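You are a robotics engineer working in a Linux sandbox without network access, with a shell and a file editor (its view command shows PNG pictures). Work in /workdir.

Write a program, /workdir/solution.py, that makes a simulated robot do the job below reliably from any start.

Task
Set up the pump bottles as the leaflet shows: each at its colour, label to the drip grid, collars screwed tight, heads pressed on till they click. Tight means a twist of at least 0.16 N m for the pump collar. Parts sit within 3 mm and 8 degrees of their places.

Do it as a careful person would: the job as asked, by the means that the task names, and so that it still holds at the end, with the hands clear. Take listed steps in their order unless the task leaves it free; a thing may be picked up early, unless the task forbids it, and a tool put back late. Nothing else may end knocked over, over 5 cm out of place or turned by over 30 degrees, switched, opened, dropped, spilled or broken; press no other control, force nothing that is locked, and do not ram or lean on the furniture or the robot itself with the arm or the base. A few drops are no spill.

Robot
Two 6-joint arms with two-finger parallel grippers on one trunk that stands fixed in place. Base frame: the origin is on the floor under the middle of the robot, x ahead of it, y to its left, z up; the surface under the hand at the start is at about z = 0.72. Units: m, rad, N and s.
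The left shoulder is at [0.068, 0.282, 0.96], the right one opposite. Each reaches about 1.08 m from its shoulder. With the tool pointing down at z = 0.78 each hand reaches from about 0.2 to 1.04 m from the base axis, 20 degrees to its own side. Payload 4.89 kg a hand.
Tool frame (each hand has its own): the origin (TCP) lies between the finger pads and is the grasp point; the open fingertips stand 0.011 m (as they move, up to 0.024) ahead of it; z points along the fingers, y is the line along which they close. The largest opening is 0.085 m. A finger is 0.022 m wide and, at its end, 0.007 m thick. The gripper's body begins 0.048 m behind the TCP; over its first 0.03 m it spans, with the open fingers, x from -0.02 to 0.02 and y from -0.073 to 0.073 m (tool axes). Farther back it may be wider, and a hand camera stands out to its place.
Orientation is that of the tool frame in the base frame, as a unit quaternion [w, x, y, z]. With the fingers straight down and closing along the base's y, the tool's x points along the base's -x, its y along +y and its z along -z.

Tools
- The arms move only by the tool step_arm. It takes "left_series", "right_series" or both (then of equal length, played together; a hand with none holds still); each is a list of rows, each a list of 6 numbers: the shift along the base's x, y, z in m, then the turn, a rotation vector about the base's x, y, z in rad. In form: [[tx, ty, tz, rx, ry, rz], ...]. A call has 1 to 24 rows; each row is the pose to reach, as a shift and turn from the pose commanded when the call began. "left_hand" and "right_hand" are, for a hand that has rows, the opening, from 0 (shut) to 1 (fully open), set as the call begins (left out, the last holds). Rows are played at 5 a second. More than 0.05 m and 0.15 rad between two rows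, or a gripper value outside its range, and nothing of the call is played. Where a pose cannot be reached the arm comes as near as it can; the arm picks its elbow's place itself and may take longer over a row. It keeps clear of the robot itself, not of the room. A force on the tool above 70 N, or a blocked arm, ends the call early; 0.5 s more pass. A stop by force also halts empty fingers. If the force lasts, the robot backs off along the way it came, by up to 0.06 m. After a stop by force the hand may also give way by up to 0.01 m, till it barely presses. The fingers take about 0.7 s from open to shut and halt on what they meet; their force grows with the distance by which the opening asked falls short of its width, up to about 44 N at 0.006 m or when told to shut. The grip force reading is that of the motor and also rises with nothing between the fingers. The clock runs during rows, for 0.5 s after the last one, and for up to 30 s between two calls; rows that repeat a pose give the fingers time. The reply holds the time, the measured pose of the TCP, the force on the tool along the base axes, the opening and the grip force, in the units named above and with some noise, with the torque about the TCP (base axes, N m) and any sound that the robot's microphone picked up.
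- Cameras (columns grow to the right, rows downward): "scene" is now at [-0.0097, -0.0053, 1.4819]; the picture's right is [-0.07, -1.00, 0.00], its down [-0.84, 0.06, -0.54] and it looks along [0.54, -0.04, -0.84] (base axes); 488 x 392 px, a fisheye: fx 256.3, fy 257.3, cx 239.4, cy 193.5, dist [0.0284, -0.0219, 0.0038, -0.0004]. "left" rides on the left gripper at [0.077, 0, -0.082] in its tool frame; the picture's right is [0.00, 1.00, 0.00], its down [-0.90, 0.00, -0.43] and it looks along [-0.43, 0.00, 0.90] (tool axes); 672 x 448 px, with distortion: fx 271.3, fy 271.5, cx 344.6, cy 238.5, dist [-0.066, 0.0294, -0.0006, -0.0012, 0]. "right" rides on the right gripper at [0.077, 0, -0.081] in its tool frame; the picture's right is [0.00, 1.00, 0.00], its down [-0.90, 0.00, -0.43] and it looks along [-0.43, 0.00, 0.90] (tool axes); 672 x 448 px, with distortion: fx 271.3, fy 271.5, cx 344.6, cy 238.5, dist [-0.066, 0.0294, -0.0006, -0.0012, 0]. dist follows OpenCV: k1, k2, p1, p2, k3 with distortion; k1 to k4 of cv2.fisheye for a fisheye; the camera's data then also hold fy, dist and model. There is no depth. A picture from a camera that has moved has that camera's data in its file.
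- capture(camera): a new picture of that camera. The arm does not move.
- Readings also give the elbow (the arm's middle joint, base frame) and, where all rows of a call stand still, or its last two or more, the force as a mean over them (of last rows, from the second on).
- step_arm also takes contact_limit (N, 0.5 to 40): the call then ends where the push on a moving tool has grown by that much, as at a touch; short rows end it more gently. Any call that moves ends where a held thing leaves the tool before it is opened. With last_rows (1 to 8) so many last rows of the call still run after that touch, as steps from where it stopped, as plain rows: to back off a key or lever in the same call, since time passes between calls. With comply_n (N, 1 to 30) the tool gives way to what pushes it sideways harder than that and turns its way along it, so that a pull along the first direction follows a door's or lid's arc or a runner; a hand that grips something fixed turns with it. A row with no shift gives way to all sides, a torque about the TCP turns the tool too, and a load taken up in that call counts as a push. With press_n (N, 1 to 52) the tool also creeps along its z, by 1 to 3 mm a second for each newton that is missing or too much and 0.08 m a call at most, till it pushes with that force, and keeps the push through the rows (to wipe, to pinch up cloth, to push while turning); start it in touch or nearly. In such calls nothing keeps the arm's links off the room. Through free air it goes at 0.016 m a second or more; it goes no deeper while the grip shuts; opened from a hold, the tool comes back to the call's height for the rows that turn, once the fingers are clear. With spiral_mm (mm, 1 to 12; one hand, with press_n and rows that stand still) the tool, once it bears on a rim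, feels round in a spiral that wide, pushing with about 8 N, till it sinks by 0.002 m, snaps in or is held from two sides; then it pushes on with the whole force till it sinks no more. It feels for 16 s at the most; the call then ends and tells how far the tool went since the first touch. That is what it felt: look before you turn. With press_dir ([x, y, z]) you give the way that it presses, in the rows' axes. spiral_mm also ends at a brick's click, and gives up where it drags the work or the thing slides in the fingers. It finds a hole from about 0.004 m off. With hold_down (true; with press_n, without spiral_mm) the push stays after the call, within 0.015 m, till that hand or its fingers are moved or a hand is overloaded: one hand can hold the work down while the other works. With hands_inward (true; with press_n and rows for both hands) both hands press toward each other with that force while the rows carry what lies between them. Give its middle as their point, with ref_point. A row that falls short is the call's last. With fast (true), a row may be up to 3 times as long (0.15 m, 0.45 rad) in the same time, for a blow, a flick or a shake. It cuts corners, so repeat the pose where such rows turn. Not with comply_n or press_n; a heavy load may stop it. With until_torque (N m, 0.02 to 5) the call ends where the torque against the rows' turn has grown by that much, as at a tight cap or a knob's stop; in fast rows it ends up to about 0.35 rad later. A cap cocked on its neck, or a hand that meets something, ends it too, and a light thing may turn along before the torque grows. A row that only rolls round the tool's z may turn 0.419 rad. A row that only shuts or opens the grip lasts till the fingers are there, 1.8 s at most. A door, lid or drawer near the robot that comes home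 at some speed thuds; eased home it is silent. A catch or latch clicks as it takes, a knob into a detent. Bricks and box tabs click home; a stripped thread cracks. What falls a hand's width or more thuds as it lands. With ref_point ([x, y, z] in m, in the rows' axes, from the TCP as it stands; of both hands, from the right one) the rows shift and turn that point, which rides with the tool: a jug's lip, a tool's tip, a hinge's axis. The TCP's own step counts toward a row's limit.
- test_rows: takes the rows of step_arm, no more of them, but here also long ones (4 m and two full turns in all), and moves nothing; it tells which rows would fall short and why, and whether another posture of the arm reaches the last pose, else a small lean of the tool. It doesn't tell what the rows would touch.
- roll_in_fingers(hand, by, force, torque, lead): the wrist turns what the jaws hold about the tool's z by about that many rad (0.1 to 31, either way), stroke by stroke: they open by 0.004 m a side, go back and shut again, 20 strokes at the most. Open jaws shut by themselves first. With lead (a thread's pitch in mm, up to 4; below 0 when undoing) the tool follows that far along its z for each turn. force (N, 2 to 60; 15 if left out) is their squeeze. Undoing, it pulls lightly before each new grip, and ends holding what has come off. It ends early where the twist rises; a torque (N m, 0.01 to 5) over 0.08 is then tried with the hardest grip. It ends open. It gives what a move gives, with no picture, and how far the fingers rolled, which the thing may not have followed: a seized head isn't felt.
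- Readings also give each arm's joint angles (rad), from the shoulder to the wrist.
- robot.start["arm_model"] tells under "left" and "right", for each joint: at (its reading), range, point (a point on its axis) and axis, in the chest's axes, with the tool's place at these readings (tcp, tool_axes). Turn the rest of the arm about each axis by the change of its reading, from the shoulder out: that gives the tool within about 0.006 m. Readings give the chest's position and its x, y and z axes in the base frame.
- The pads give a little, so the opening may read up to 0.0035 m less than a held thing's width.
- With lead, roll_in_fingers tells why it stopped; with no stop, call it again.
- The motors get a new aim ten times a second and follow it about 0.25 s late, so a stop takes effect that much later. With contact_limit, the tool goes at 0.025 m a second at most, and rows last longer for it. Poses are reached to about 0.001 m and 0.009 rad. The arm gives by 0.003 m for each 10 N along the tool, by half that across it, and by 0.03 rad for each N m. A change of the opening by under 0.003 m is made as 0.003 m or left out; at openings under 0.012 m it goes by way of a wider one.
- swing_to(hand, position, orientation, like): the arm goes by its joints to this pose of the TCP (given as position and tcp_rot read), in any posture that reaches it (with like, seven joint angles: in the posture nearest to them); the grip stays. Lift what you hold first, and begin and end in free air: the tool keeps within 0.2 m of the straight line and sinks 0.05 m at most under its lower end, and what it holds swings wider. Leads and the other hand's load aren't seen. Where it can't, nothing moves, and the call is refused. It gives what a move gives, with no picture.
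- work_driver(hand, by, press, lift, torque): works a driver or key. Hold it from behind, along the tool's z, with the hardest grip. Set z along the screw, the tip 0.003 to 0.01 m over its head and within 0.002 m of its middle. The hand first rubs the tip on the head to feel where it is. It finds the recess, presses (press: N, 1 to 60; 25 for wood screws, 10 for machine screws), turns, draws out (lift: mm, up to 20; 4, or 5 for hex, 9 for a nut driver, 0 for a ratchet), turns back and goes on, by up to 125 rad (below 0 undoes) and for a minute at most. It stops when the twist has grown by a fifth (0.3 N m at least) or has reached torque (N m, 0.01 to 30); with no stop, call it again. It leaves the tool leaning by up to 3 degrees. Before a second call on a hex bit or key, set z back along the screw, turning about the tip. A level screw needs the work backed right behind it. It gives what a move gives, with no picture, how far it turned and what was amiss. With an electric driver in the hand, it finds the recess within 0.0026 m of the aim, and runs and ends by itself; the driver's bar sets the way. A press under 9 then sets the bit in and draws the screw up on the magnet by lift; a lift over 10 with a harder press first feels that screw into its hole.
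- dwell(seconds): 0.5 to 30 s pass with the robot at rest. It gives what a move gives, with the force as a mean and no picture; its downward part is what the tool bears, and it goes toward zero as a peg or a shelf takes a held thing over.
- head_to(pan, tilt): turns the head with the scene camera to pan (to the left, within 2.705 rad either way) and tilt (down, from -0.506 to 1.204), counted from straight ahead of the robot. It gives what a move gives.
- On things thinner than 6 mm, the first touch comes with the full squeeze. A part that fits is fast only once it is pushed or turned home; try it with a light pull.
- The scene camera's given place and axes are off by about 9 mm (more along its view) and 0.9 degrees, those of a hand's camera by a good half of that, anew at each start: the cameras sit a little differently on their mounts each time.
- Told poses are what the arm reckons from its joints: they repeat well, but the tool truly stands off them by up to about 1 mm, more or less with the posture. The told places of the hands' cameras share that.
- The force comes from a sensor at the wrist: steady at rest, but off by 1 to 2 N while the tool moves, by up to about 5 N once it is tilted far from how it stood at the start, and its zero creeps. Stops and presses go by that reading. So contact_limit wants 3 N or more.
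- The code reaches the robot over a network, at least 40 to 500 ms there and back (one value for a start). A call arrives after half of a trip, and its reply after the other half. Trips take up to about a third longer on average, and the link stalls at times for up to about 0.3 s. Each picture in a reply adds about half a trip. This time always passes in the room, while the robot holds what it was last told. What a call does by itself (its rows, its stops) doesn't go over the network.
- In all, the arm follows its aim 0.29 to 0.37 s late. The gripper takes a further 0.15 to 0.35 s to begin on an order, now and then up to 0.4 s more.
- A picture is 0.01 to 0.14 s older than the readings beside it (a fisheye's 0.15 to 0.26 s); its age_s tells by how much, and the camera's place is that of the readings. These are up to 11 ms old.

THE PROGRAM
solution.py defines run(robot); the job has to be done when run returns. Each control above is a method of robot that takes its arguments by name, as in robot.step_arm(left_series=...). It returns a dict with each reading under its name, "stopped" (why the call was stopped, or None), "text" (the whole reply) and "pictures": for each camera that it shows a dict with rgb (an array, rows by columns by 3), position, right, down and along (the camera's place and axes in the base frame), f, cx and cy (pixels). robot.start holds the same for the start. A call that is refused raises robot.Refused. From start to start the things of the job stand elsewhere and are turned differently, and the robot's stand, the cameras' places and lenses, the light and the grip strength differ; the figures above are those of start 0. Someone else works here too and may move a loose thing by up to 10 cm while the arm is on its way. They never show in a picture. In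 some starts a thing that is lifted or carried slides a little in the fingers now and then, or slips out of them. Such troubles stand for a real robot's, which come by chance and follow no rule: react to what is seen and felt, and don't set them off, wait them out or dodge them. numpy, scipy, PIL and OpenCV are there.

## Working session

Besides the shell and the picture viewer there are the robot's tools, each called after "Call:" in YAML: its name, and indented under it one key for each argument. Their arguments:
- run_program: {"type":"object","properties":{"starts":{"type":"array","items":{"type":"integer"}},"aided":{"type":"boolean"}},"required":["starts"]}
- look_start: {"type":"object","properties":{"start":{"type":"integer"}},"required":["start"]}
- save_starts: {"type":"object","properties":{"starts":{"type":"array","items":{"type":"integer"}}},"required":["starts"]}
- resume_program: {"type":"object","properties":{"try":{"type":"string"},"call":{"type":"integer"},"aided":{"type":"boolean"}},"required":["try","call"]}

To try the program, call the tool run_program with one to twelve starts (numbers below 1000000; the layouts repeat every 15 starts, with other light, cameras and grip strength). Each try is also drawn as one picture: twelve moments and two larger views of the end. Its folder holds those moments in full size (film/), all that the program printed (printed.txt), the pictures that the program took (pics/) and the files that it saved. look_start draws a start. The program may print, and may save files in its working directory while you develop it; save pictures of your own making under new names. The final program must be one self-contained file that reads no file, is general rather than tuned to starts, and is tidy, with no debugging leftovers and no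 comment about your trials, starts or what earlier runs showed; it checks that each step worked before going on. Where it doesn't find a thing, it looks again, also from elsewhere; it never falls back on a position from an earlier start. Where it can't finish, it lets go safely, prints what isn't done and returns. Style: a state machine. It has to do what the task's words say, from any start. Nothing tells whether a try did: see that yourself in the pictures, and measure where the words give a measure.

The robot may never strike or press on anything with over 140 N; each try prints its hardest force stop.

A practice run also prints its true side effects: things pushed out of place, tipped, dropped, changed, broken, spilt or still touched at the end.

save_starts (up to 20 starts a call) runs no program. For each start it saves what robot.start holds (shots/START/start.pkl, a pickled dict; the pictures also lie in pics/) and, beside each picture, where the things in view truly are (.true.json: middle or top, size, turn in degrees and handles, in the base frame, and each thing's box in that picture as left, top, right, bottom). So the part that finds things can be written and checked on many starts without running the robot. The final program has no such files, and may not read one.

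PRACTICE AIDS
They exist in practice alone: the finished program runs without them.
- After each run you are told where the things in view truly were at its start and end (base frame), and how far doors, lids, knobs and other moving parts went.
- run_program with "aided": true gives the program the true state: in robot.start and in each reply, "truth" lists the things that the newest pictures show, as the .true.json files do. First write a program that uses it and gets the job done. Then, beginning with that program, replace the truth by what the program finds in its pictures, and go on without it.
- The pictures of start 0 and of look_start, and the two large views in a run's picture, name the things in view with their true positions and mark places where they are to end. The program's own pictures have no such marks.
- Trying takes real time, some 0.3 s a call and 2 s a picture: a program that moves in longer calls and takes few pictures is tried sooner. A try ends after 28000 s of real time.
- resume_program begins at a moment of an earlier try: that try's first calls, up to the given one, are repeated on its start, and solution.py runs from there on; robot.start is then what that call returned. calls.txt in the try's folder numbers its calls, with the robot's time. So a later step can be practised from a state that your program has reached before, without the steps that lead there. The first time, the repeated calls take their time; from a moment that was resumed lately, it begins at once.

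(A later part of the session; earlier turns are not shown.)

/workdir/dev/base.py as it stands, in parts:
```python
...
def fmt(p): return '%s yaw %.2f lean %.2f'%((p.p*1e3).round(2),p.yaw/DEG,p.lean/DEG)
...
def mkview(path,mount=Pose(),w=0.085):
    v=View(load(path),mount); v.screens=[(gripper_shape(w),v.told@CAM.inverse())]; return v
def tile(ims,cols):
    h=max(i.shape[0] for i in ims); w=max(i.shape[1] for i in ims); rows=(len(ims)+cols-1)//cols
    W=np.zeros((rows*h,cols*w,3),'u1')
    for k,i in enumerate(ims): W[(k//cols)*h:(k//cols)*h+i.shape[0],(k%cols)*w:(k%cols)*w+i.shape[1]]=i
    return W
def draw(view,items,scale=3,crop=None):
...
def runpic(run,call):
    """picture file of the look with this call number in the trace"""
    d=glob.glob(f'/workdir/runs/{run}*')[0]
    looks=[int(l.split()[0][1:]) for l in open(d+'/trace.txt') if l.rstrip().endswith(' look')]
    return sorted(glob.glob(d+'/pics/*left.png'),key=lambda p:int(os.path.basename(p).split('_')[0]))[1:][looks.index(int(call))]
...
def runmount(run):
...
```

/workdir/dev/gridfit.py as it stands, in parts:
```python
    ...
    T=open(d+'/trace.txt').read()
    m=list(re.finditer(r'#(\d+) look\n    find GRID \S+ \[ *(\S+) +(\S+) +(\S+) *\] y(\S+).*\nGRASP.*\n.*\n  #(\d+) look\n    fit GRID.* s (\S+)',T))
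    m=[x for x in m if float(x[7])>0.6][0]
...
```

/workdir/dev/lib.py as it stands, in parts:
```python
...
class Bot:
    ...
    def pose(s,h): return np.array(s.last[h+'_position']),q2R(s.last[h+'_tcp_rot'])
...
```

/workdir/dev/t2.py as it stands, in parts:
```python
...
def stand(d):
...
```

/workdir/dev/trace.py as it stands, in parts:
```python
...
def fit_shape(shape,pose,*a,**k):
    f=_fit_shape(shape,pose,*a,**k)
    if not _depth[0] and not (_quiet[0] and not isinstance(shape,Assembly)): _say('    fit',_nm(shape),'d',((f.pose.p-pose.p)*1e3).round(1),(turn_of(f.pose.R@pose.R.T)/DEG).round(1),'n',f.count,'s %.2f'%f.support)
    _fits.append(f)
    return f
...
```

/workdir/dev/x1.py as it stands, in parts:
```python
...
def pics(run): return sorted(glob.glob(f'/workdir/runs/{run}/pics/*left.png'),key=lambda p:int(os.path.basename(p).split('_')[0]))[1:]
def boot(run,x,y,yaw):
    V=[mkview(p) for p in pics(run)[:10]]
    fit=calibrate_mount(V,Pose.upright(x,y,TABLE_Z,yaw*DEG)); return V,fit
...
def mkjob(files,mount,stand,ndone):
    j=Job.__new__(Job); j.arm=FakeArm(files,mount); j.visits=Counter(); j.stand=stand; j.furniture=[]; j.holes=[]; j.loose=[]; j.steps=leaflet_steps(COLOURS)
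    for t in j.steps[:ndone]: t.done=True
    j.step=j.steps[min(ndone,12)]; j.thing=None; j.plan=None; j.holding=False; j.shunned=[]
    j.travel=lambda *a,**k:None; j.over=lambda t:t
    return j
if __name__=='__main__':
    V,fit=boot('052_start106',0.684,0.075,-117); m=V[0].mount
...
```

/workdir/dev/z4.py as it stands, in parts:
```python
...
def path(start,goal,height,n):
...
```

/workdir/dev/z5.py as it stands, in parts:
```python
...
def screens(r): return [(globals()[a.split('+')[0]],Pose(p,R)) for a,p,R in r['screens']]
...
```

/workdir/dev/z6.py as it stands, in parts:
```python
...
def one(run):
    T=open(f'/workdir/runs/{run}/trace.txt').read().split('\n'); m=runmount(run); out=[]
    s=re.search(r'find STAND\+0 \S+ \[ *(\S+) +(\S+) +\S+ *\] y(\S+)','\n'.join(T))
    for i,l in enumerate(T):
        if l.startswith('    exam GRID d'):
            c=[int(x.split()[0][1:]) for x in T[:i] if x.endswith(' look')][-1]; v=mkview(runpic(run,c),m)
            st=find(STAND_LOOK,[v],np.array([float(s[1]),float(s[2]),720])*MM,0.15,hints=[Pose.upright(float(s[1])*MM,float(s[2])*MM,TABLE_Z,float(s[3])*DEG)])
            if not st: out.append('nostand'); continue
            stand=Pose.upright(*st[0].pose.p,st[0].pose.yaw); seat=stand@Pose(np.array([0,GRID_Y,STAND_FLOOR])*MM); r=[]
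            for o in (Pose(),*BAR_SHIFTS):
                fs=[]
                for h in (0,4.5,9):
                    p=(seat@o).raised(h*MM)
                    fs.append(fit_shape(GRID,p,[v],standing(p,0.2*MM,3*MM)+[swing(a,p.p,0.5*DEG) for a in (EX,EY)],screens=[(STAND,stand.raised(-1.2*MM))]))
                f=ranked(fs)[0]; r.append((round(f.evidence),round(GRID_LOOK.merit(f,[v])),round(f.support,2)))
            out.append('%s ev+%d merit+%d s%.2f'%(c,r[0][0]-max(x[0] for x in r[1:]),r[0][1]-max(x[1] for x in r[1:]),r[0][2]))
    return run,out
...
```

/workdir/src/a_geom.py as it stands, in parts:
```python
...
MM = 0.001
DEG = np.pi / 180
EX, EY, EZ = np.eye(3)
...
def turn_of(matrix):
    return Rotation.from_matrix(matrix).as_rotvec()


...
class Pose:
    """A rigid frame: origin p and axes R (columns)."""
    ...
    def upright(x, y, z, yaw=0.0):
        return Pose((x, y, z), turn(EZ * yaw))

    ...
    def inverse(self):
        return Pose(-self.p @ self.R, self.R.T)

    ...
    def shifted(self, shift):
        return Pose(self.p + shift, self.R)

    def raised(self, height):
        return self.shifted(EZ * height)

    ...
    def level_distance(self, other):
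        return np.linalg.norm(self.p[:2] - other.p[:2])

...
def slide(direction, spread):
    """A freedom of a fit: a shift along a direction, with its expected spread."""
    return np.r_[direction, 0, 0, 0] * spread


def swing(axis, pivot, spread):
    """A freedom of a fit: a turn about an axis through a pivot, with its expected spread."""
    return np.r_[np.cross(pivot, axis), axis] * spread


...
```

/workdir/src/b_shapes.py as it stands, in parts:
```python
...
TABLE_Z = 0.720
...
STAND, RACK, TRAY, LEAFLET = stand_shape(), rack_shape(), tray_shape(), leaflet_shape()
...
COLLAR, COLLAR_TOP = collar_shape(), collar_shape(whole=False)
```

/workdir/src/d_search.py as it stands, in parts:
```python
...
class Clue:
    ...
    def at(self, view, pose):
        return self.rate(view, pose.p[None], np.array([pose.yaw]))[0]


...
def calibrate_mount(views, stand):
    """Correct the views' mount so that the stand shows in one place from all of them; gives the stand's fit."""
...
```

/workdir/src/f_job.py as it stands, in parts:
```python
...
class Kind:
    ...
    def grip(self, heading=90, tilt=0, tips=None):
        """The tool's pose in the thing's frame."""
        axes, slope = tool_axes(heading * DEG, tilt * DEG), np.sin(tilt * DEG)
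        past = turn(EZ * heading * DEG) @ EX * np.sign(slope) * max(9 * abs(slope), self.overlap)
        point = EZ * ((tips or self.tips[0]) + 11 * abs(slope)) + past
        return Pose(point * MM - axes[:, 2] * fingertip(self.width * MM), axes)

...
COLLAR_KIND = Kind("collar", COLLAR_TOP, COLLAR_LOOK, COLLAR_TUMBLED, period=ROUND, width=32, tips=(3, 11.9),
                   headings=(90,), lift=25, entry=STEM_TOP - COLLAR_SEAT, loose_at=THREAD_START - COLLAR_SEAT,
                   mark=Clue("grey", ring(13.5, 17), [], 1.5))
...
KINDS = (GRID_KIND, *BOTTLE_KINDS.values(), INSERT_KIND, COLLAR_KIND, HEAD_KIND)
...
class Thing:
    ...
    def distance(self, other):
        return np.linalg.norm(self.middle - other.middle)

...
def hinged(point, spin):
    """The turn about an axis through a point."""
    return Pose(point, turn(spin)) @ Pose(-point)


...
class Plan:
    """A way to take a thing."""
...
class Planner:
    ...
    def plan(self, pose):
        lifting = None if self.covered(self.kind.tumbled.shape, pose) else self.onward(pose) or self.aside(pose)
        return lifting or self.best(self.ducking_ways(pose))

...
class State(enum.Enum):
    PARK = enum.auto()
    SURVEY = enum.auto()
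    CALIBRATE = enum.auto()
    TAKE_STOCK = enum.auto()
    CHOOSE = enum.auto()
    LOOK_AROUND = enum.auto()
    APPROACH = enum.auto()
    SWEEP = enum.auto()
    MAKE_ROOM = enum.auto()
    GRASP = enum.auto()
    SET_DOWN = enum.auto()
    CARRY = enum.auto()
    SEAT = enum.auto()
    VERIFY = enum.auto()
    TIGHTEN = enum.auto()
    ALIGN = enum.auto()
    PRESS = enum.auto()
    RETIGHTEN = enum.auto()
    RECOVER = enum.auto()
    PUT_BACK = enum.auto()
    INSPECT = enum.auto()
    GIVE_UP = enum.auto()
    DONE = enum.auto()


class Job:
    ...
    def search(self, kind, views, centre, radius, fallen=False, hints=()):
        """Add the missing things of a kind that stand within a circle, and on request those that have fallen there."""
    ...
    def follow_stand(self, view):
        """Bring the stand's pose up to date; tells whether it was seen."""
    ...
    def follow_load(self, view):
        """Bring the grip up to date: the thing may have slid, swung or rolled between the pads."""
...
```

```bash
cd /workdir; cat > dev/y1.py <<'E'
exec(open('/workdir/dev/x1.py').read().split("if __name__")[0])
V,fit=boot('070_start157',0.769,0.066,-127); m=V[0].mount
pickle.dump((m.p,m.R),open('/tmp/mount_070_start157.pkl','wb'))
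print(fmt(fit.pose),fit.support,m.p*1e3,turn_of(m.R)/DEG)
P=pics('070_start157'); print([os.path.basename(p)[:3] for p in P][-22:])
ims=[]
for n in (178,183,186,191):
    f=f'/workdir/runs/070_start157/pics/{n}_left.png'
    if not os.path.exists(f): continue
    v=mkview(f,m,0.032); T=v.screens[0][1]
    print(n,fmt(T))
    held=T@COLLAR_KIND.grip().inverse()
    ahead,across,along=T.R.T; pads=T.at(EZ*18*MM)
    for shape in (COLLAR_TOP,COLLAR):
        def ft(pose,play,reaches):
            return fit_shape(shape,pose,[v],[slide(ahead, max(play, 0.7) * MM), slide(across, 0.5 * MM), slide(along, play * MM),
                swing(across, pads, 1.5 * play * DEG), swing(ahead, pads, 0.3 * DEG),
                swing(pose.R[:, 2], pose.p, 5 * DEG)], reaches)
        a=ft(held,0.25,(3,2,1.5)); print(' firm',a.count,round(a.support,2))
        out=[]
        for ang in range(-48,49,8):
            b=max((ft(hinged(pads,across*ang*DEG)@held.shifted(along*s*MM),*se) for s in (0,4) for se in ((0.7, (5, 3, 2, 1.5)), (2.5, (9, 6, 4, 2, 1.5)))),key=lambda f:f.support)
            out.append((ang,b))
        print(' ',[(g,b.count,round(b.support,2)) for g,b in out])
        b=max((b for g,b in out),key=lambda f:f.support)
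        ims+= [draw(v,[(shape,a.pose)],3,(250,200,440,400)),draw(v,[(shape,b.pose)],3,(250,200,440,400))]
cv2.imwrite('/workdir/dev/m3.png',tile(ims,4)[...,::-1])
E
python3 dev/y1.py; sed -n 120,157p src/b_shapes.py
```

```text
[769.01  66.3  719.67] yaw -127.04 lean 0.00 0.8934656431379892 [ 4.00561335 -2.3141308   2.40742057] [ 1.02930448 -0.38568221  0.30346217]
['146', '153', '156', '158', '163', '166', '173', '176', '178', '183', '186', '191', '198', '205', '212', '219', '226', '233', '240', '246', '253', '260']
178 [ 573.99 -106.18  779.88] yaw -139.30 lean 179.77
 firm 88 0.07
  [(-48, 88, np.float64(0.11)), (-40, 88, np.float64(0.14)), (-32, 88, np.float64(0.14)), (-24, 88, np.float64(0.08)), (-16, 88, np.float64(0.07)), (-8, 88, np.float64(0.07)), (0, 88, np.float64(0.08)), (8, 88, np.float64(0.07)), (16, 88, np.float64(0.09)), (24, 88, np.float64(0.07)), (32, 88, np.float64(0.05)), (40, 88, np.float64(0.06)), (48, 33, np.float64(0.0))]
 firm 126 0.05
  [(-48, 101, np.float64(0.08)), (-40, 88, np.float64(0.14)), (-32, 88, np.float64(0.11)), (-24, 119, np.float64(0.11)), (-16, 125, np.float64(0.1)), (-8, 126, np.float64(0.1)), (0, 123, np.float64(0.14)), (8, 123, np.float64(0.15)), (16, 119, np.float64(0.14)), (24, 120, np.float64(0.16)), (32, 118, np.float64(0.09)), (40, 116, np.float64(0.06)), (48, 54, np.float64(0.11))]
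183 [839.44 107.17 928.46] yaw 77.32 lean 179.92
 firm 86 0.2
  [(-48, 88, np.float64(0.42)), (-40, 88, np.float64(0.4)), (-32, 88, np.float64(0.43)), (-24, 88, np.float64(0.51)), (-16, 88, np.float64(0.55)), (-8, 88, np.float64(0.4)), (0, 88, np.float64(0.35)), (8, 88, np.float64(0.52)), (16, 86, np.float64(0.43)), (24, 89, np.float64(0.34)), (32, 88, np.float64(0.3)), (40, 88, np.float64(0.51)), (48, 88, np.float64(0.56))]
 firm 123 0.19
  [(-48, 103, np.float64(0.34)), (-40, 88, np.float64(0.4)), (-32, 98, np.float64(0.43)), (-24, 113, np.float64(0.39)), (-16, 123, np.float64(0.4)), (-8, 124, np.float64(0.39)), (0, 125, np.float64(0.28)), (8, 123, np.float64(0.57)), (16, 121, np.float64(0.57)), (24, 115, np.float64(0.3)), (32, 118, np.float64(0.25)), (40, 115, np.float64(0.45)), (48, 114, np.float64(0.47))]
186 [828.83 115.52 909.25] yaw -37.84 lean 131.75
 firm 88 0.18
  [(-48, 86, np.float64(0.38)), (-40, 88, np.float64(0.38)), (-32, 86, np.float64(0.38)), (-24, 88, np.float64(0.47)), (-16, 88, np.float64(0.41)), (-8, 88, np.float64(0.35)), (0, 88, np.float64(0.31)), (8, 88, np.float64(0.5)), (16, 88, np.float64(0.4)), (24, 86, np.float64(0.3)), (32, 88, np.float64(0.23)), (40, 88, np.float64(0.3)), (48, 88, np.float64(0.3))]
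 firm 126 0.17
  [(-48, 103, np.float64(0.34)), (-40, 88, np.float64(0.38)), (-32, 94, np.float64(0.36)), (-24, 117, np.float64(0.42)), (-16, 118, np.float64(0.39)), (-8, 126, np.float64(0.37)), (0, 127, np.float64(0.22)), (8, 123, np.float64(0.52)), (16, 122, np.float64(0.51)), (24, 115, np.float64(0.28)), (32, 113, np.float64(0.25)), (40, 114, np.float64(0.31)), (48, 56, np.float64(0.3))]
191 [820.37 120.37 902.56] yaw -37.35 lean 92.81
 firm 88 0.14
  [(-48, 90, np.float64(0.36)), (-40, 88, np.float64(0.31)), (-32, 88, np.float64(0.36)), (-24, 88, np.float64(0.42)), (-16, 88, np.float64(0.47)), (-8, 88, np.float64(0.2)), (0, 88, np.float64(0.28)), (8, 88, np.float64(0.8)), (16, 88, np.float64(0.36)), (24, 88, np.float64(0.31)), (32, 86, np.float64(0.22)), (40, 88, np.float64(0.28)), (48, 88, np.float64(0.32))]
 firm 123 0.18
  [(-48, 103, np.float64(0.29)), (-40, 88, np.float64(0.31)), (-32, 95, np.float64(0.35)), (-24, 117, np.float64(0.34)), (-16, 126, np.float64(0.21)), (-8, 131, np.float64(0.16)), (0, 132, np.float64(0.2)), (8, 123, np.float64(0.6)), (16, 121, np.float64(0.42)), (24, 111, np.float64(0.23)), (32, 113, np.float64(0.22)), (40, 114, np.float64(0.25)), (48, 114, np.float64(0.31))]
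    return s


def leaflet_shape():
    """A card that leans back; its origin is under its foot."""
    s = Shape(10)
    s.wedge((-210, 0, 0), (210, 153, 265))
    s.rectangle((0, 76.5, 133.5), (210, 0, 0), (0, 76.5, 131.5))
    return s


def fingertip(opening):
    """How far the fingertips stand ahead of the TCP at this opening."""
    link = 57.15 * MM
    return 24.3 * MM - link + np.sqrt(link ** 2 - (opening / 2 - 5.2 * MM) ** 2)


@lru_cache
def gripper_shape(opening, with_camera=False):
    """In the tool's frame."""
    s = Shape()
    if with_camera:
        s.block((30, -25, -115), (100, 25, -65))
    half, tip = opening / 2 / MM, fingertip(opening) / MM
    for side in (-1, 1):
        for width, inner, outer, back, front in ((11, half, half + 7.5, tip - 38, tip),
                                                 (8, half + 1, half + 13.5, tip - 50, tip - 7),
                                                 (19, half + 2, half + 17, tip - 60, tip - 42),
                                                 (19, min(half + 2, half / 2 + 9), 70, tip - 100, tip - 54)):
            s.block((-width, min(side * inner, side * outer), back), (width, max(side * inner, side * outer), front))
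    s.block((-30, -40, -130), (30, 40, -68))
    return s


STAND, RACK, TRAY, LEAFLET = stand_shape(), rack_shape(), tray_shape(), leaflet_shape()
GRID, BOTTLE, HEAD = grid_shape(), bottle_shape(), head_shape()
INSERT, INSERT_TOP = insert_shape(), insert_shape(whole=False)
COLLAR, COLLAR_TOP = collar_shape(), collar_shape(whole=False)
```

View /workdir/dev/m3.png

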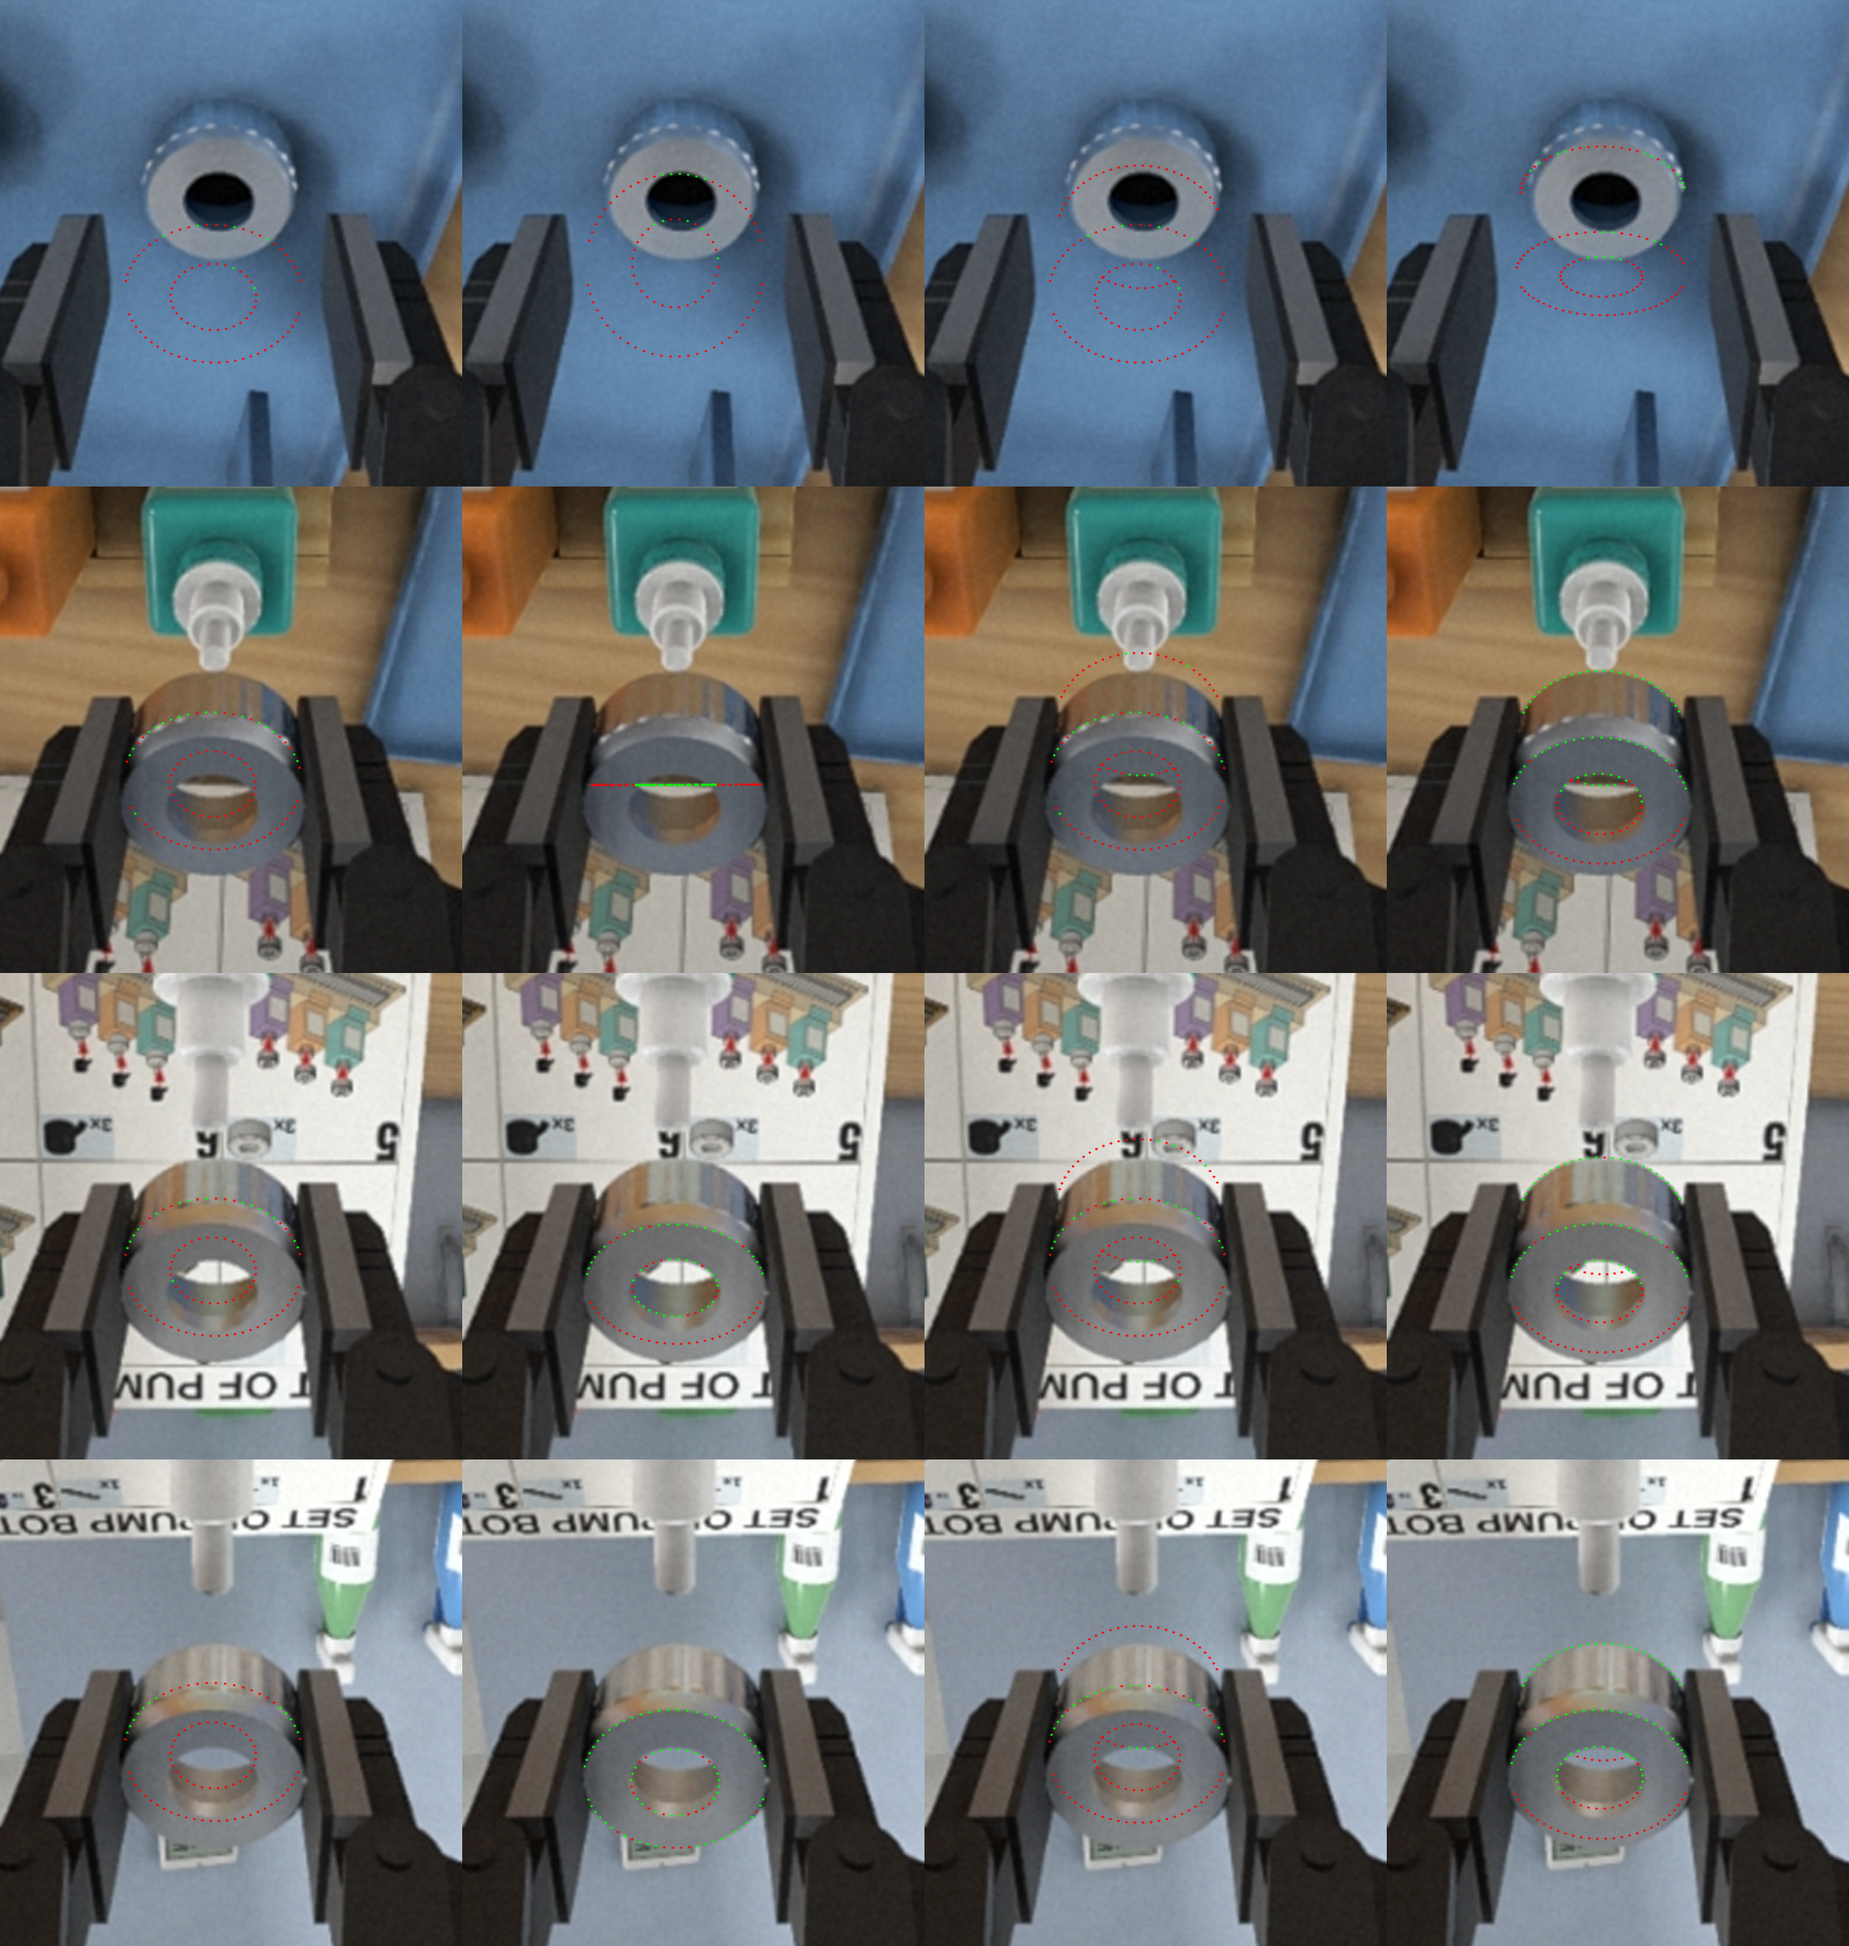

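```bash
cd /workdir; sed -n 60,110p src/b_shapes.py; cat > dev/y2.py <<'E'
exec(open('/workdir/dev/x1.py').read().split("if __name__")[0])
m=runmount('070_start157')
ims=[]
for n in (183,186,191):
    f=f'/workdir/runs/070_start157/pics/{n}_left.png'
    v=mkview(f,m,0.032); T=v.screens[0][1]
    held=T@COLLAR_KIND.grip().inverse()
    ahead,across,along=T.R.T; pads=T.at(EZ*18*MM)
    for shape in (COLLAR_TOP,COLLAR):
        def ft(pose,play,reaches):
            return fit_shape(shape,pose,[v],[slide(ahead, max(play, 0.7) * MM), slide(across, 0.5 * MM), slide(along, play * MM),
                swing(across, pads, 1.5 * play * DEG), swing(ahead, pads, 0.3 * DEG),
                swing(pose.R[:, 2], pose.p, 5 * DEG)], reaches)
        out=[]
        for ang in (-16,-8,0,8,16):
          for sx in (-6,-3,0,3):
            for sz in (-3,0,3):
              b=ft(hinged(pads,across*ang*DEG)@held.shifted(along*sz*MM+ahead*sx*MM),2.5,(5,3,2,1.5))
              out.append(b)
        out.sort(key=lambda f:-f.support)
        for b in out[:3]: print(n,shape is COLLAR,b.count,round(b.support,2),((b.pose.p-held.p)@T.R*1e3).round(1),(turn_of(b.pose.R@held.R.T)@T.R/DEG).round(1))
        ims+= [draw(v,[(shape,out[0].pose)],4,(250,200,440,400))]
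cv2.imwrite('/workdir/dev/m3.png',tile(ims,2)[...,::-1])
E
python3 dev/y2.py; grep -h "load " runs/06[3-9]_*/trace.txt | awk '$(NF-2)<0.66' 
```

```text
    s.drum(98, 120, 8, hollow=True)
    s.circle(BOTTLE_HEIGHT, 8)
    s.circle(BOTTLE_HEIGHT - 0.3, 12)
    s.line((0, 0, 100), (0, 0, 113), 12)
    return s


def insert_shape(whole=True):
    """Its origin is under the flange, where it hangs in the rack or in a bottle."""
    s = Shape(1.5)
    for bottom, top, radius in ((0, 3, 12), (0, 17, 7), (14, 31, 3.5), (-29, 2, 7.25), (-84, -26, 2.3)):
        if whole or bottom >= 0:
            s.rounded_drum(bottom, top, radius, 1)
    return s


def collar_shape(whole=True):
    """Its side mirrors what is around it, so an upright one is best placed by its top alone."""
    s = Shape(1.5)
    s.drum(0, 17, 15.15)
    s.drum(-1, 30, 7.3, hollow=True)
    s.circle(17, 15.15)
    s.circle(17, 7.3)
    if whole:
        s.drum(0, 16, 16.1)
        s.drum(-1, 15, 12.6, hollow=True)
        s.circle(0, 16.1)
        s.circle(0, 12.6)
    return s


def head_shape():
    s = Shape(1.5)
    s.drum(0, 17, 10.35, 1.25)
    s.circle(17, 10.35, 1.25, 1)
    s.circle(0, 10.35, 0.5, -1)
    s.circle(0, 3.8)
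    s.line((0, 0, 0), (0, 0, 15.75), 10.35)
    s.block((-2.8, -27, 10.4), (2.8, 0, 16), 2.8)
    s.line((0, -11, 13.2), (0, -23.5, 13.2), 2.8)
    s.line((0, -24, 12.9), (0, -27.5, 10.25), 2.8)
    s.line((-2.5, -28.4, 10.25), (2.5, -28.4, 10.25))
    return s


def rack_shape():
    """The bridge in which the inserts hang; its origin is on its top."""
    s = Shape()
    s.block((-95, -18, -12), (95, 18, -1.5))
    for side in (-91, 91):
        s.block((side - 4, -18, -89), (side + 4, 18, -1.5))
183 False 88 0.81 [-2.3  0.  -4. ] [ 0.  -0.5  0. ]
183 False 88 0.81 [-1.   0.1 -5. ] [-0.   0.7 -0. ]
183 False 88 0.8 [-3.1 -0.  -3.5] [-0.  -1.4  0. ]
183 True 125 0.87 [-1.1  0.  -5.2] [ 0.  -0.1 -0.4]
183 True 125 0.87 [-1.3  0.  -4.8] [ 0.   0.2 -0. ]
183 True 125 0.87 [-0.8  0.1 -5.5] [ 0.   0.3 -0. ]
186 False 88 0.82 [-2.1  0.  -4.1] [-0.  -0.5  0. ]
186 False 88 0.82 [-2.7 -0.  -3.6] [ 0.  -0.9  0. ]
186 False 88 0.81 [-3.   0.  -3.5] [ 0.  -1.7 -0.1]
186 True 125 0.88 [-1.6  0.1 -4.5] [ 0.  -0.3  0. ]
186 True 125 0.88 [-1.4  0.1 -4.7] [ 0.  -0.1  0. ]
186 True 125 0.88 [-1.6  0.1 -4.6] [ 0.  -0.3  0. ]
191 False 88 0.8 [-2.3  0.  -4.1] [ 0.  -0.7  0. ]
191 False 88 0.8 [-1.6  0.1 -4.5] [-0.   0.1  0. ]
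191 False 88 0.78 [-3.2 -0.  -3.5] [ 0.  -2.1  0. ]
191 True 125 0.86 [-1.3  0.1 -4.9] [ 0.  -0.1  0. ]
191 True 123 0.86 [-1.3  0.1 -4.9] [0.  0.1 0.3]
191 True 124 0.85 [-1.5  0.1 -4.7] [ 0.  -0.2  0. ]
    load GRID d [ 0.3 -0.1  3.6] [0. 0. 0.] n 288 firm 0.40 best 0.89
    load COLLAR_TOP d [-0.5 -0.  -3.8] [0.  0.7 0.1] n 84 firm 0.12 best 0.90
    load BOTTLE d [1.8 0.1 0.7] [ 1.5 -0.5  4.2] n 182 firm 0.58 best 0.81
    load HEAD d [-0.4 -0.  -1. ] [-0.2 -1.2 16.5] n 50 firm 0.56 best 0.90
    load BOTTLE d [-0.7  0.3  0.8] [ 2.5 -2.8  3.8] n 182 firm 0.52 best 0.80
    load BOTTLE d [0.  0.8 3.2] [-0.4 -0.2  0.4] n 185 firm 0.55 best 0.92
    load HEAD d [-0.1  0.4 -1.1] [-0.1 -1.5 11.4] n 51 firm 0.59 best 0.88
    load HEAD d [-0.7  0.7 -2.8] [  0.4  -1.7 -20.4] n 51 firm 0.20 best 0.88
    load GRID d [0.  0.1 2.7] [ 0.  -0.2  0.2] n 288 firm 0.42 best 0.85
    load BOTTLE d [ 2.7 -1.9  6.5] [ 0.3  0.5 -1.5] n 184 firm 0.40 best 0.87
    load HEAD d [-0.4  0.1  0.4] [-0.1 -1.4  8.9] n 52 firm 0.58 best 0.90
    load HEAD d [-1.2  0.1 -0.9] [-0.6 -2.1 24.3] n 52 firm 0.56 best 0.87
    load GRID d [-0.  -0.1  1.7] [-0.1  0.5  0. ] n 288 firm 0.45 best 0.82
    load HEAD d [-0.1 -0.2 -1.3] [ 0.  -0.  12.1] n 51 firm 0.61 best 0.92
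    load GRID d [-6.   0.5  3.9] [ 0.1 -3.9 -0.2] n 64 firm 0.42 best 0.77
    load GRID d [-1.6  0.1  3.3] [ 0.  -1.5 -0.1] n 292 firm 0.41 best 0.94
    load GRID d [0.7 0.1 4.4] [ 0.   0.8 -0.2] n 287 firm 0.36 best 0.83
    load GRID d [-2.6 -0.3  3.9] [-0.1 -1.4  0.1] n 65 firm 0.40 best 0.88
    load BOTTLE d [-0.7 -0.1  2.1] [ 0.5 -2.5  1.4] n 184 firm 0.51 best 0.85
    load COLLAR_TOP d [-0.5  0.1 -2.2] [ 0.  -0.4  0. ] n 84 firm 0.46 best 0.85
    load HEAD d [-0.1  0.1 -0.4] [ 0.1 -1.  -8.3] n 52 firm 0.60 best 0.91
    load INSERT d [ 0.6 -0.2 -0.4] [-0.  -0.6 -0. ] n 137 firm 0.58 best 0.76
    load INSERT d [ 0.   0.1 -0. ] [-0.2  0.   0. ] n 137 firm 0.61 best 0.67
    load INSERT d [ 0.2 -0.2 -2.2] [ 0.1  2.6 -0.5] n 137 firm 0.55 best 0.78
    load HEAD d [-0.5 -0.   1.4] [0.  0.3 0.5] n 53 firm 0.62 best 0.91
    load BOTTLE d [2.9 1.2 7.5] [-0.   0.1  1.8] n 185 firm 0.38 best 0.89
    load HEAD d [-0.6 -0.2 -0.6] [  0.2  -1.3 -21.9] n 51 firm 0.57 best 0.96
    load HEAD d [ 0.2  0.1 -0.9] [  0.1  -1.1 -10.6] n 52 firm 0.58 best 0.88
```

```bash
cd /workdir; nproc; cat > dev/y3.py <<'E'
# collect held poses at SEAT looks of traced runs
import os; os.environ['OMP_NUM_THREADS']='1'; os.environ['OPENBLAS_NUM_THREADS']='1'
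exec(open('/workdir/dev/x1.py').read().split("if __name__")[0])
cv2.setNumThreads(1)
def one(run):
    L=open(f'/workdir/runs/{run}/trace.txt').read()
    head=L.split('TAKE_STOCK')[0]
    V=[mkview(runpic(run,c)) for c in re.findall(r'#(\d+) look',head)][-10:]
    m=re.search(r'find STAND\+0 \S+ \[ *(\S+) +(\S+) +\S+ *\] y(\S+)',head)
    fit=calibrate_mount(V,Pose.upright(float(m[1])*MM,float(m[2])*MM,TABLE_Z,float(m[3])*DEG)); mo=V[0].mount
    L=L.split('\n'); out=[]; stand=fit.pose; k=0
    for i,l in enumerate(L):
        if not l.startswith('SEAT 1 '): continue
        c=[int(x.split()[0][1:]) for x in L[i+1:i+7] if x.endswith(' look')]
        ld=[x for x in L[i+1:i+7] if 'load ' in x]
        if not c or not ld: continue
        name=l[7:]; kind=[q for q in KINDS if name.startswith(q.name)][0]
        f=runpic(run,c[0]); v=mkview(f,mo,kind.width*MM); T=v.screens[0][1]
        j=mkjob([],mo,stand,0)
        steps=[s for s in j.steps if s.kind.shape is kind.shape]
        for s in j.steps:
            if j.steps.index(s)<j.steps.index(steps[0]): s.done=True
        j.follow_stand(v); stand=j.stand
        st=min(steps,key=lambda s:(stand@s.seat).level_distance(T))
        held=(stand@st.seat).raised((kind.entry+10)*MM)
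        j.arm.pose=T; j.thing=Thing(kind,held); j.plan=Plan(0,held,held.inverse()@T,kind.width*MM); j.holding=True
        j.follow_load(v); g=j.plan.grip
        out.append((run,f,KINDS.index(kind),(mo.p,mo.R),(g.p,g.R),ld[0],g.distance(held.inverse()@T)))
    return out
if __name__=='__main__':
    from multiprocessing import Pool
    runs=sorted(os.path.basename(r) for r in glob.glob('/workdir/runs/069_*'))
    with Pool(os.cpu_count()) as p: R=sum(p.map(one,runs),[])
    pickle.dump(R,open('/workdir/dev/held.pkl','wb')); print(len(R), np.percentile([r[-1]*1e3 for r in R],[50,90,100]))
E
time python3 dev/y3.py
```

```text
2
156 [0.40195732 0.76862385 4.55024609]
real	1m57.465s
user	3m36.497s
sys	0m1.076s
```

```bash
cd /workdir; cat runs/070_start152/printed.txt | cut -c1-220 | head -60; cat src/e_arm.py
```

```text
Interrupted in GRASP: stopped in row 3 (left hand): the held thing left the tool; the commanded pose is now the measured one
No way to take the purple bottle where it is.
No way to take the purple bottle where it is.
No way to take the purple bottle where it is.
No way to take the purple bottle where it is.
Not done: purple bottle at its tab; insert in the teal bottle; insert in the orange bottle; insert in the purple bottle; collar tight on the teal bottle; collar tight on the orange bottle; collar tight on the purple bott


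# ----------------------------------------------------------------------------------------------
# The arms
# ----------------------------------------------------------------------------------------------

FULL_OPENING = 0.085
SHOULDER = np.array([0.06, 0.42, 0.96])     # where the first two axes of the left arm meet
LONGEST_STRETCH = 0.803
JOINT_RADIUS = 0.065
GIVE = 0.5 * MM                             # how far the arm yields to a newton along the tool


def tool_axes(heading, tilt=0.0):
    """The tool pointing down, then leant by tilt toward a heading; its camera trails behind."""
    return turn(EZ * heading) @ turn(-EY * tilt) @ np.diag([-1.0, 1.0, -1.0])


class Posture:
    """How the left arm stands for a pose of its tool."""

    def __init__(self, tool):
        along = tool.R[:, 2]
        wrist = tool.p - along * 0.242
        x, y, _ = wrist - SHOULDER
        self.bearing = np.arctan2(y, x) + np.arcsin(min(0.134 / np.hypot(x, y), 1))
        across = turn(EZ * self.bearing) @ EY
        link = unit(np.cross(along, across))
        bend = wrist - 0.1 * link
        self.joints = np.array([tool.p - along * 0.17, wrist, bend, bend + 0.127 * across])
        self.stretch = np.linalg.norm(np.cross(bend - SHOULDER, across))    # of upper arm and forearm
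        self.roll = np.arctan2(-link @ tool.R[:, 1], -link @ tool.R[:, 0])  # of the wrist's last joint
        self.possible = self.stretch < LONGEST_STRETCH and abs(self.roll) < 2.8 and abs(along @ across) < 0.9


def reachable(tool, rise):
    """Whether the arm reaches a pose, and one that much higher."""
    return Posture(tool).possible and Posture(tool.raised(rise)).possible


def within_reach(tool):
    """The pose, drawn toward the shoulder as far as the arm's length demands."""
    for _ in range(100):
        if Posture(tool).stretch < LONGEST_STRETCH:
            break
        tool = tool.shifted(unit((SHOULDER - tool.p) * (1, 1, 0)) * 4 * MM)
    return tool


def backed(tool, height):
    """The pose that much higher on the line along which the open fingers come and go."""
    way = EZ - tool.R[:, 2]
    return tool.shifted(way * height / way[2])


class Stopped(Exception):
    """A move ended early that was not meant to."""


class Arm:
    def __init__(self, robot, side):
        self.robot, self.side = robot, side
        self.reply = robot.start
        self.pose = self.measured()
        self.mount = Pose()
        self.told_mounts = []
        self._note_camera(robot.start["pictures"][side])

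    def reading(self, name):
        return np.array(self.reply[f"{self.side}_{name}"])

    def measured(self):
        w, x, y, z = self.reading("tcp_rot")
        return Pose(self.reading("position"), Rotation.from_quat([x, y, z, w]).as_matrix())

    @property
    def opening(self):
        return float(self.reading("opening"))

    @property
    def wrist(self):
        return self.reading("joint angles")[-1]

    @property
    def push(self):
        return self.reading("ft_force")[2]

    @property
    def twist(self):
        return self.reading("ft_torque")[2]

    @property
    def heard_click(self):
        sounds = [line for line in self.reply["text"].splitlines() if "heard" in line]
        return any("snap" in line or "click" in line for line in sounds)

    def _note_camera(self, picture):
        """Average the camera's told place on the tool; it then gives the tool's pose with less noise."""
        told = told_pose(picture)
        self.told_mounts.append(self.measured().inverse() @ told)
        turns = Rotation.from_matrix([m.R for m in self.told_mounts])
        self.told_mount = Pose(np.median([m.p for m in self.told_mounts], 0), turns.mean().as_matrix())
        self.pose = told @ self.told_mount.inverse()

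    def look(self):
        picture = self.robot.capture(camera=self.side)["pictures"][self.side]
        self._note_camera(picture)
        return View(picture, self.mount, [(gripper_shape(round(self.opening, 4)), self.pose)])

    def vantage(self, point, heading, tilt, distance):
        """The tool's pose from which the camera sees a point from this far, clear of the fingers."""
        axes = tool_axes(heading, tilt)
        camera = Pose(R=axes) @ self.told_mount
        return within_reach(Pose(point - camera.at(unit(np.array([0, -0.14, 1])) * distance), axes))

    def step(self, rows, opening=None, **options):
        """One call with rows that count from the pose commanded last; tells whether they ran to their end."""
        options[f"{self.side}_series"] = np.asarray(rows, float).tolist()
        if opening is not None:
            options[f"{self.side}_hand"] = float(np.clip(opening / FULL_OPENING, 0, 1))
        self.reply = self.robot.step_arm(**options)
        self.pose = self.measured()
        if self.reply["stopped"] and not options.keys() & {"contact_limit", "until_torque", "press_n"}:
            raise Stopped(self.reply["stopped"])
        return not self.reply["stopped"]

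    def rest(self, rows=3, **options):
        return self.step(np.zeros((rows, 6)), **options)

    def set_fingers(self, opening):
        self.rest(1, opening=opening)

    def move(self, *goals, stride=0.04, rest=2, **options):
        """Go through the goals in straight lines, a stride for each row, and rest at the last."""
        poses, start = [], self.pose
        for goal in goals:
            spin = turn_of(goal.R @ start.R.T)
            n = int(max(start.distance(goal) / stride, np.linalg.norm(spin) / 0.125)) + 1
            poses += [Pose(start.p + (goal.p - start.p) * k / n, turn(spin * k / n) @ start.R) for k in range(1, n + 1)]
            start = goal
        poses += [start] * rest
        for first in range(0, len(poses), 24):
            batch = poses[first:first + 24]
            if not self.step([np.r_[p.p - self.pose.p, turn_of(p.R @ self.pose.R.T)] for p in batch], **options):
                return False
            if self.pose.distance(batch[-1]) < 1.5 * MM:
                self.pose = batch[-1]
        return True

    def travel(self, goal, height, **options):
        """Go to a pose by way of a height, turning the way that the wrist's range allows."""
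        start, end = (within_reach(p.raised(max(height - p.p[2], 0))) for p in (self.pose, goal))
        first, last = Posture(start), Posture(end)
        spin = last.roll - first.roll + wrap(last.bearing - first.bearing)
        lean = turn_of(end.spun(-spin).R @ start.R.T)
        shares = np.linspace(0, 1, int(max(abs(spin) / 0.6, np.linalg.norm(lean) / 0.3)) + 2)
        way = [Pose(start.p + (end.p - start.p) * k, turn(lean * k) @ start.R).spun(spin * k) for k in shares]
        self.move(*map(within_reach, way), goal, **options)
        if self.pose.distance(goal) > 10 * MM:
            raise Stopped("the arm fell short")

    def roll(self, angle, rise=0.0, pace=0.4, **options):
        """Turn the upright tool about its axis in one call, rising evenly."""
        n = int(np.ceil(abs(angle) / pace - 1e-6)) or 1
        shares = np.minimum(np.arange(1, min(n + 2, 24) + 1) / n, 1)
        return self.step(np.outer(shares, (0, 0, rise, 0, 0, angle)), **options)

    def ease(self, free_push):
        """Back off until the tool no longer bears on what is under it."""
        for _ in range(3):
            if self.push - free_push > 2:
                self.move(self.pose.raised(0.9 * GIVE * (self.push - free_push)))
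```

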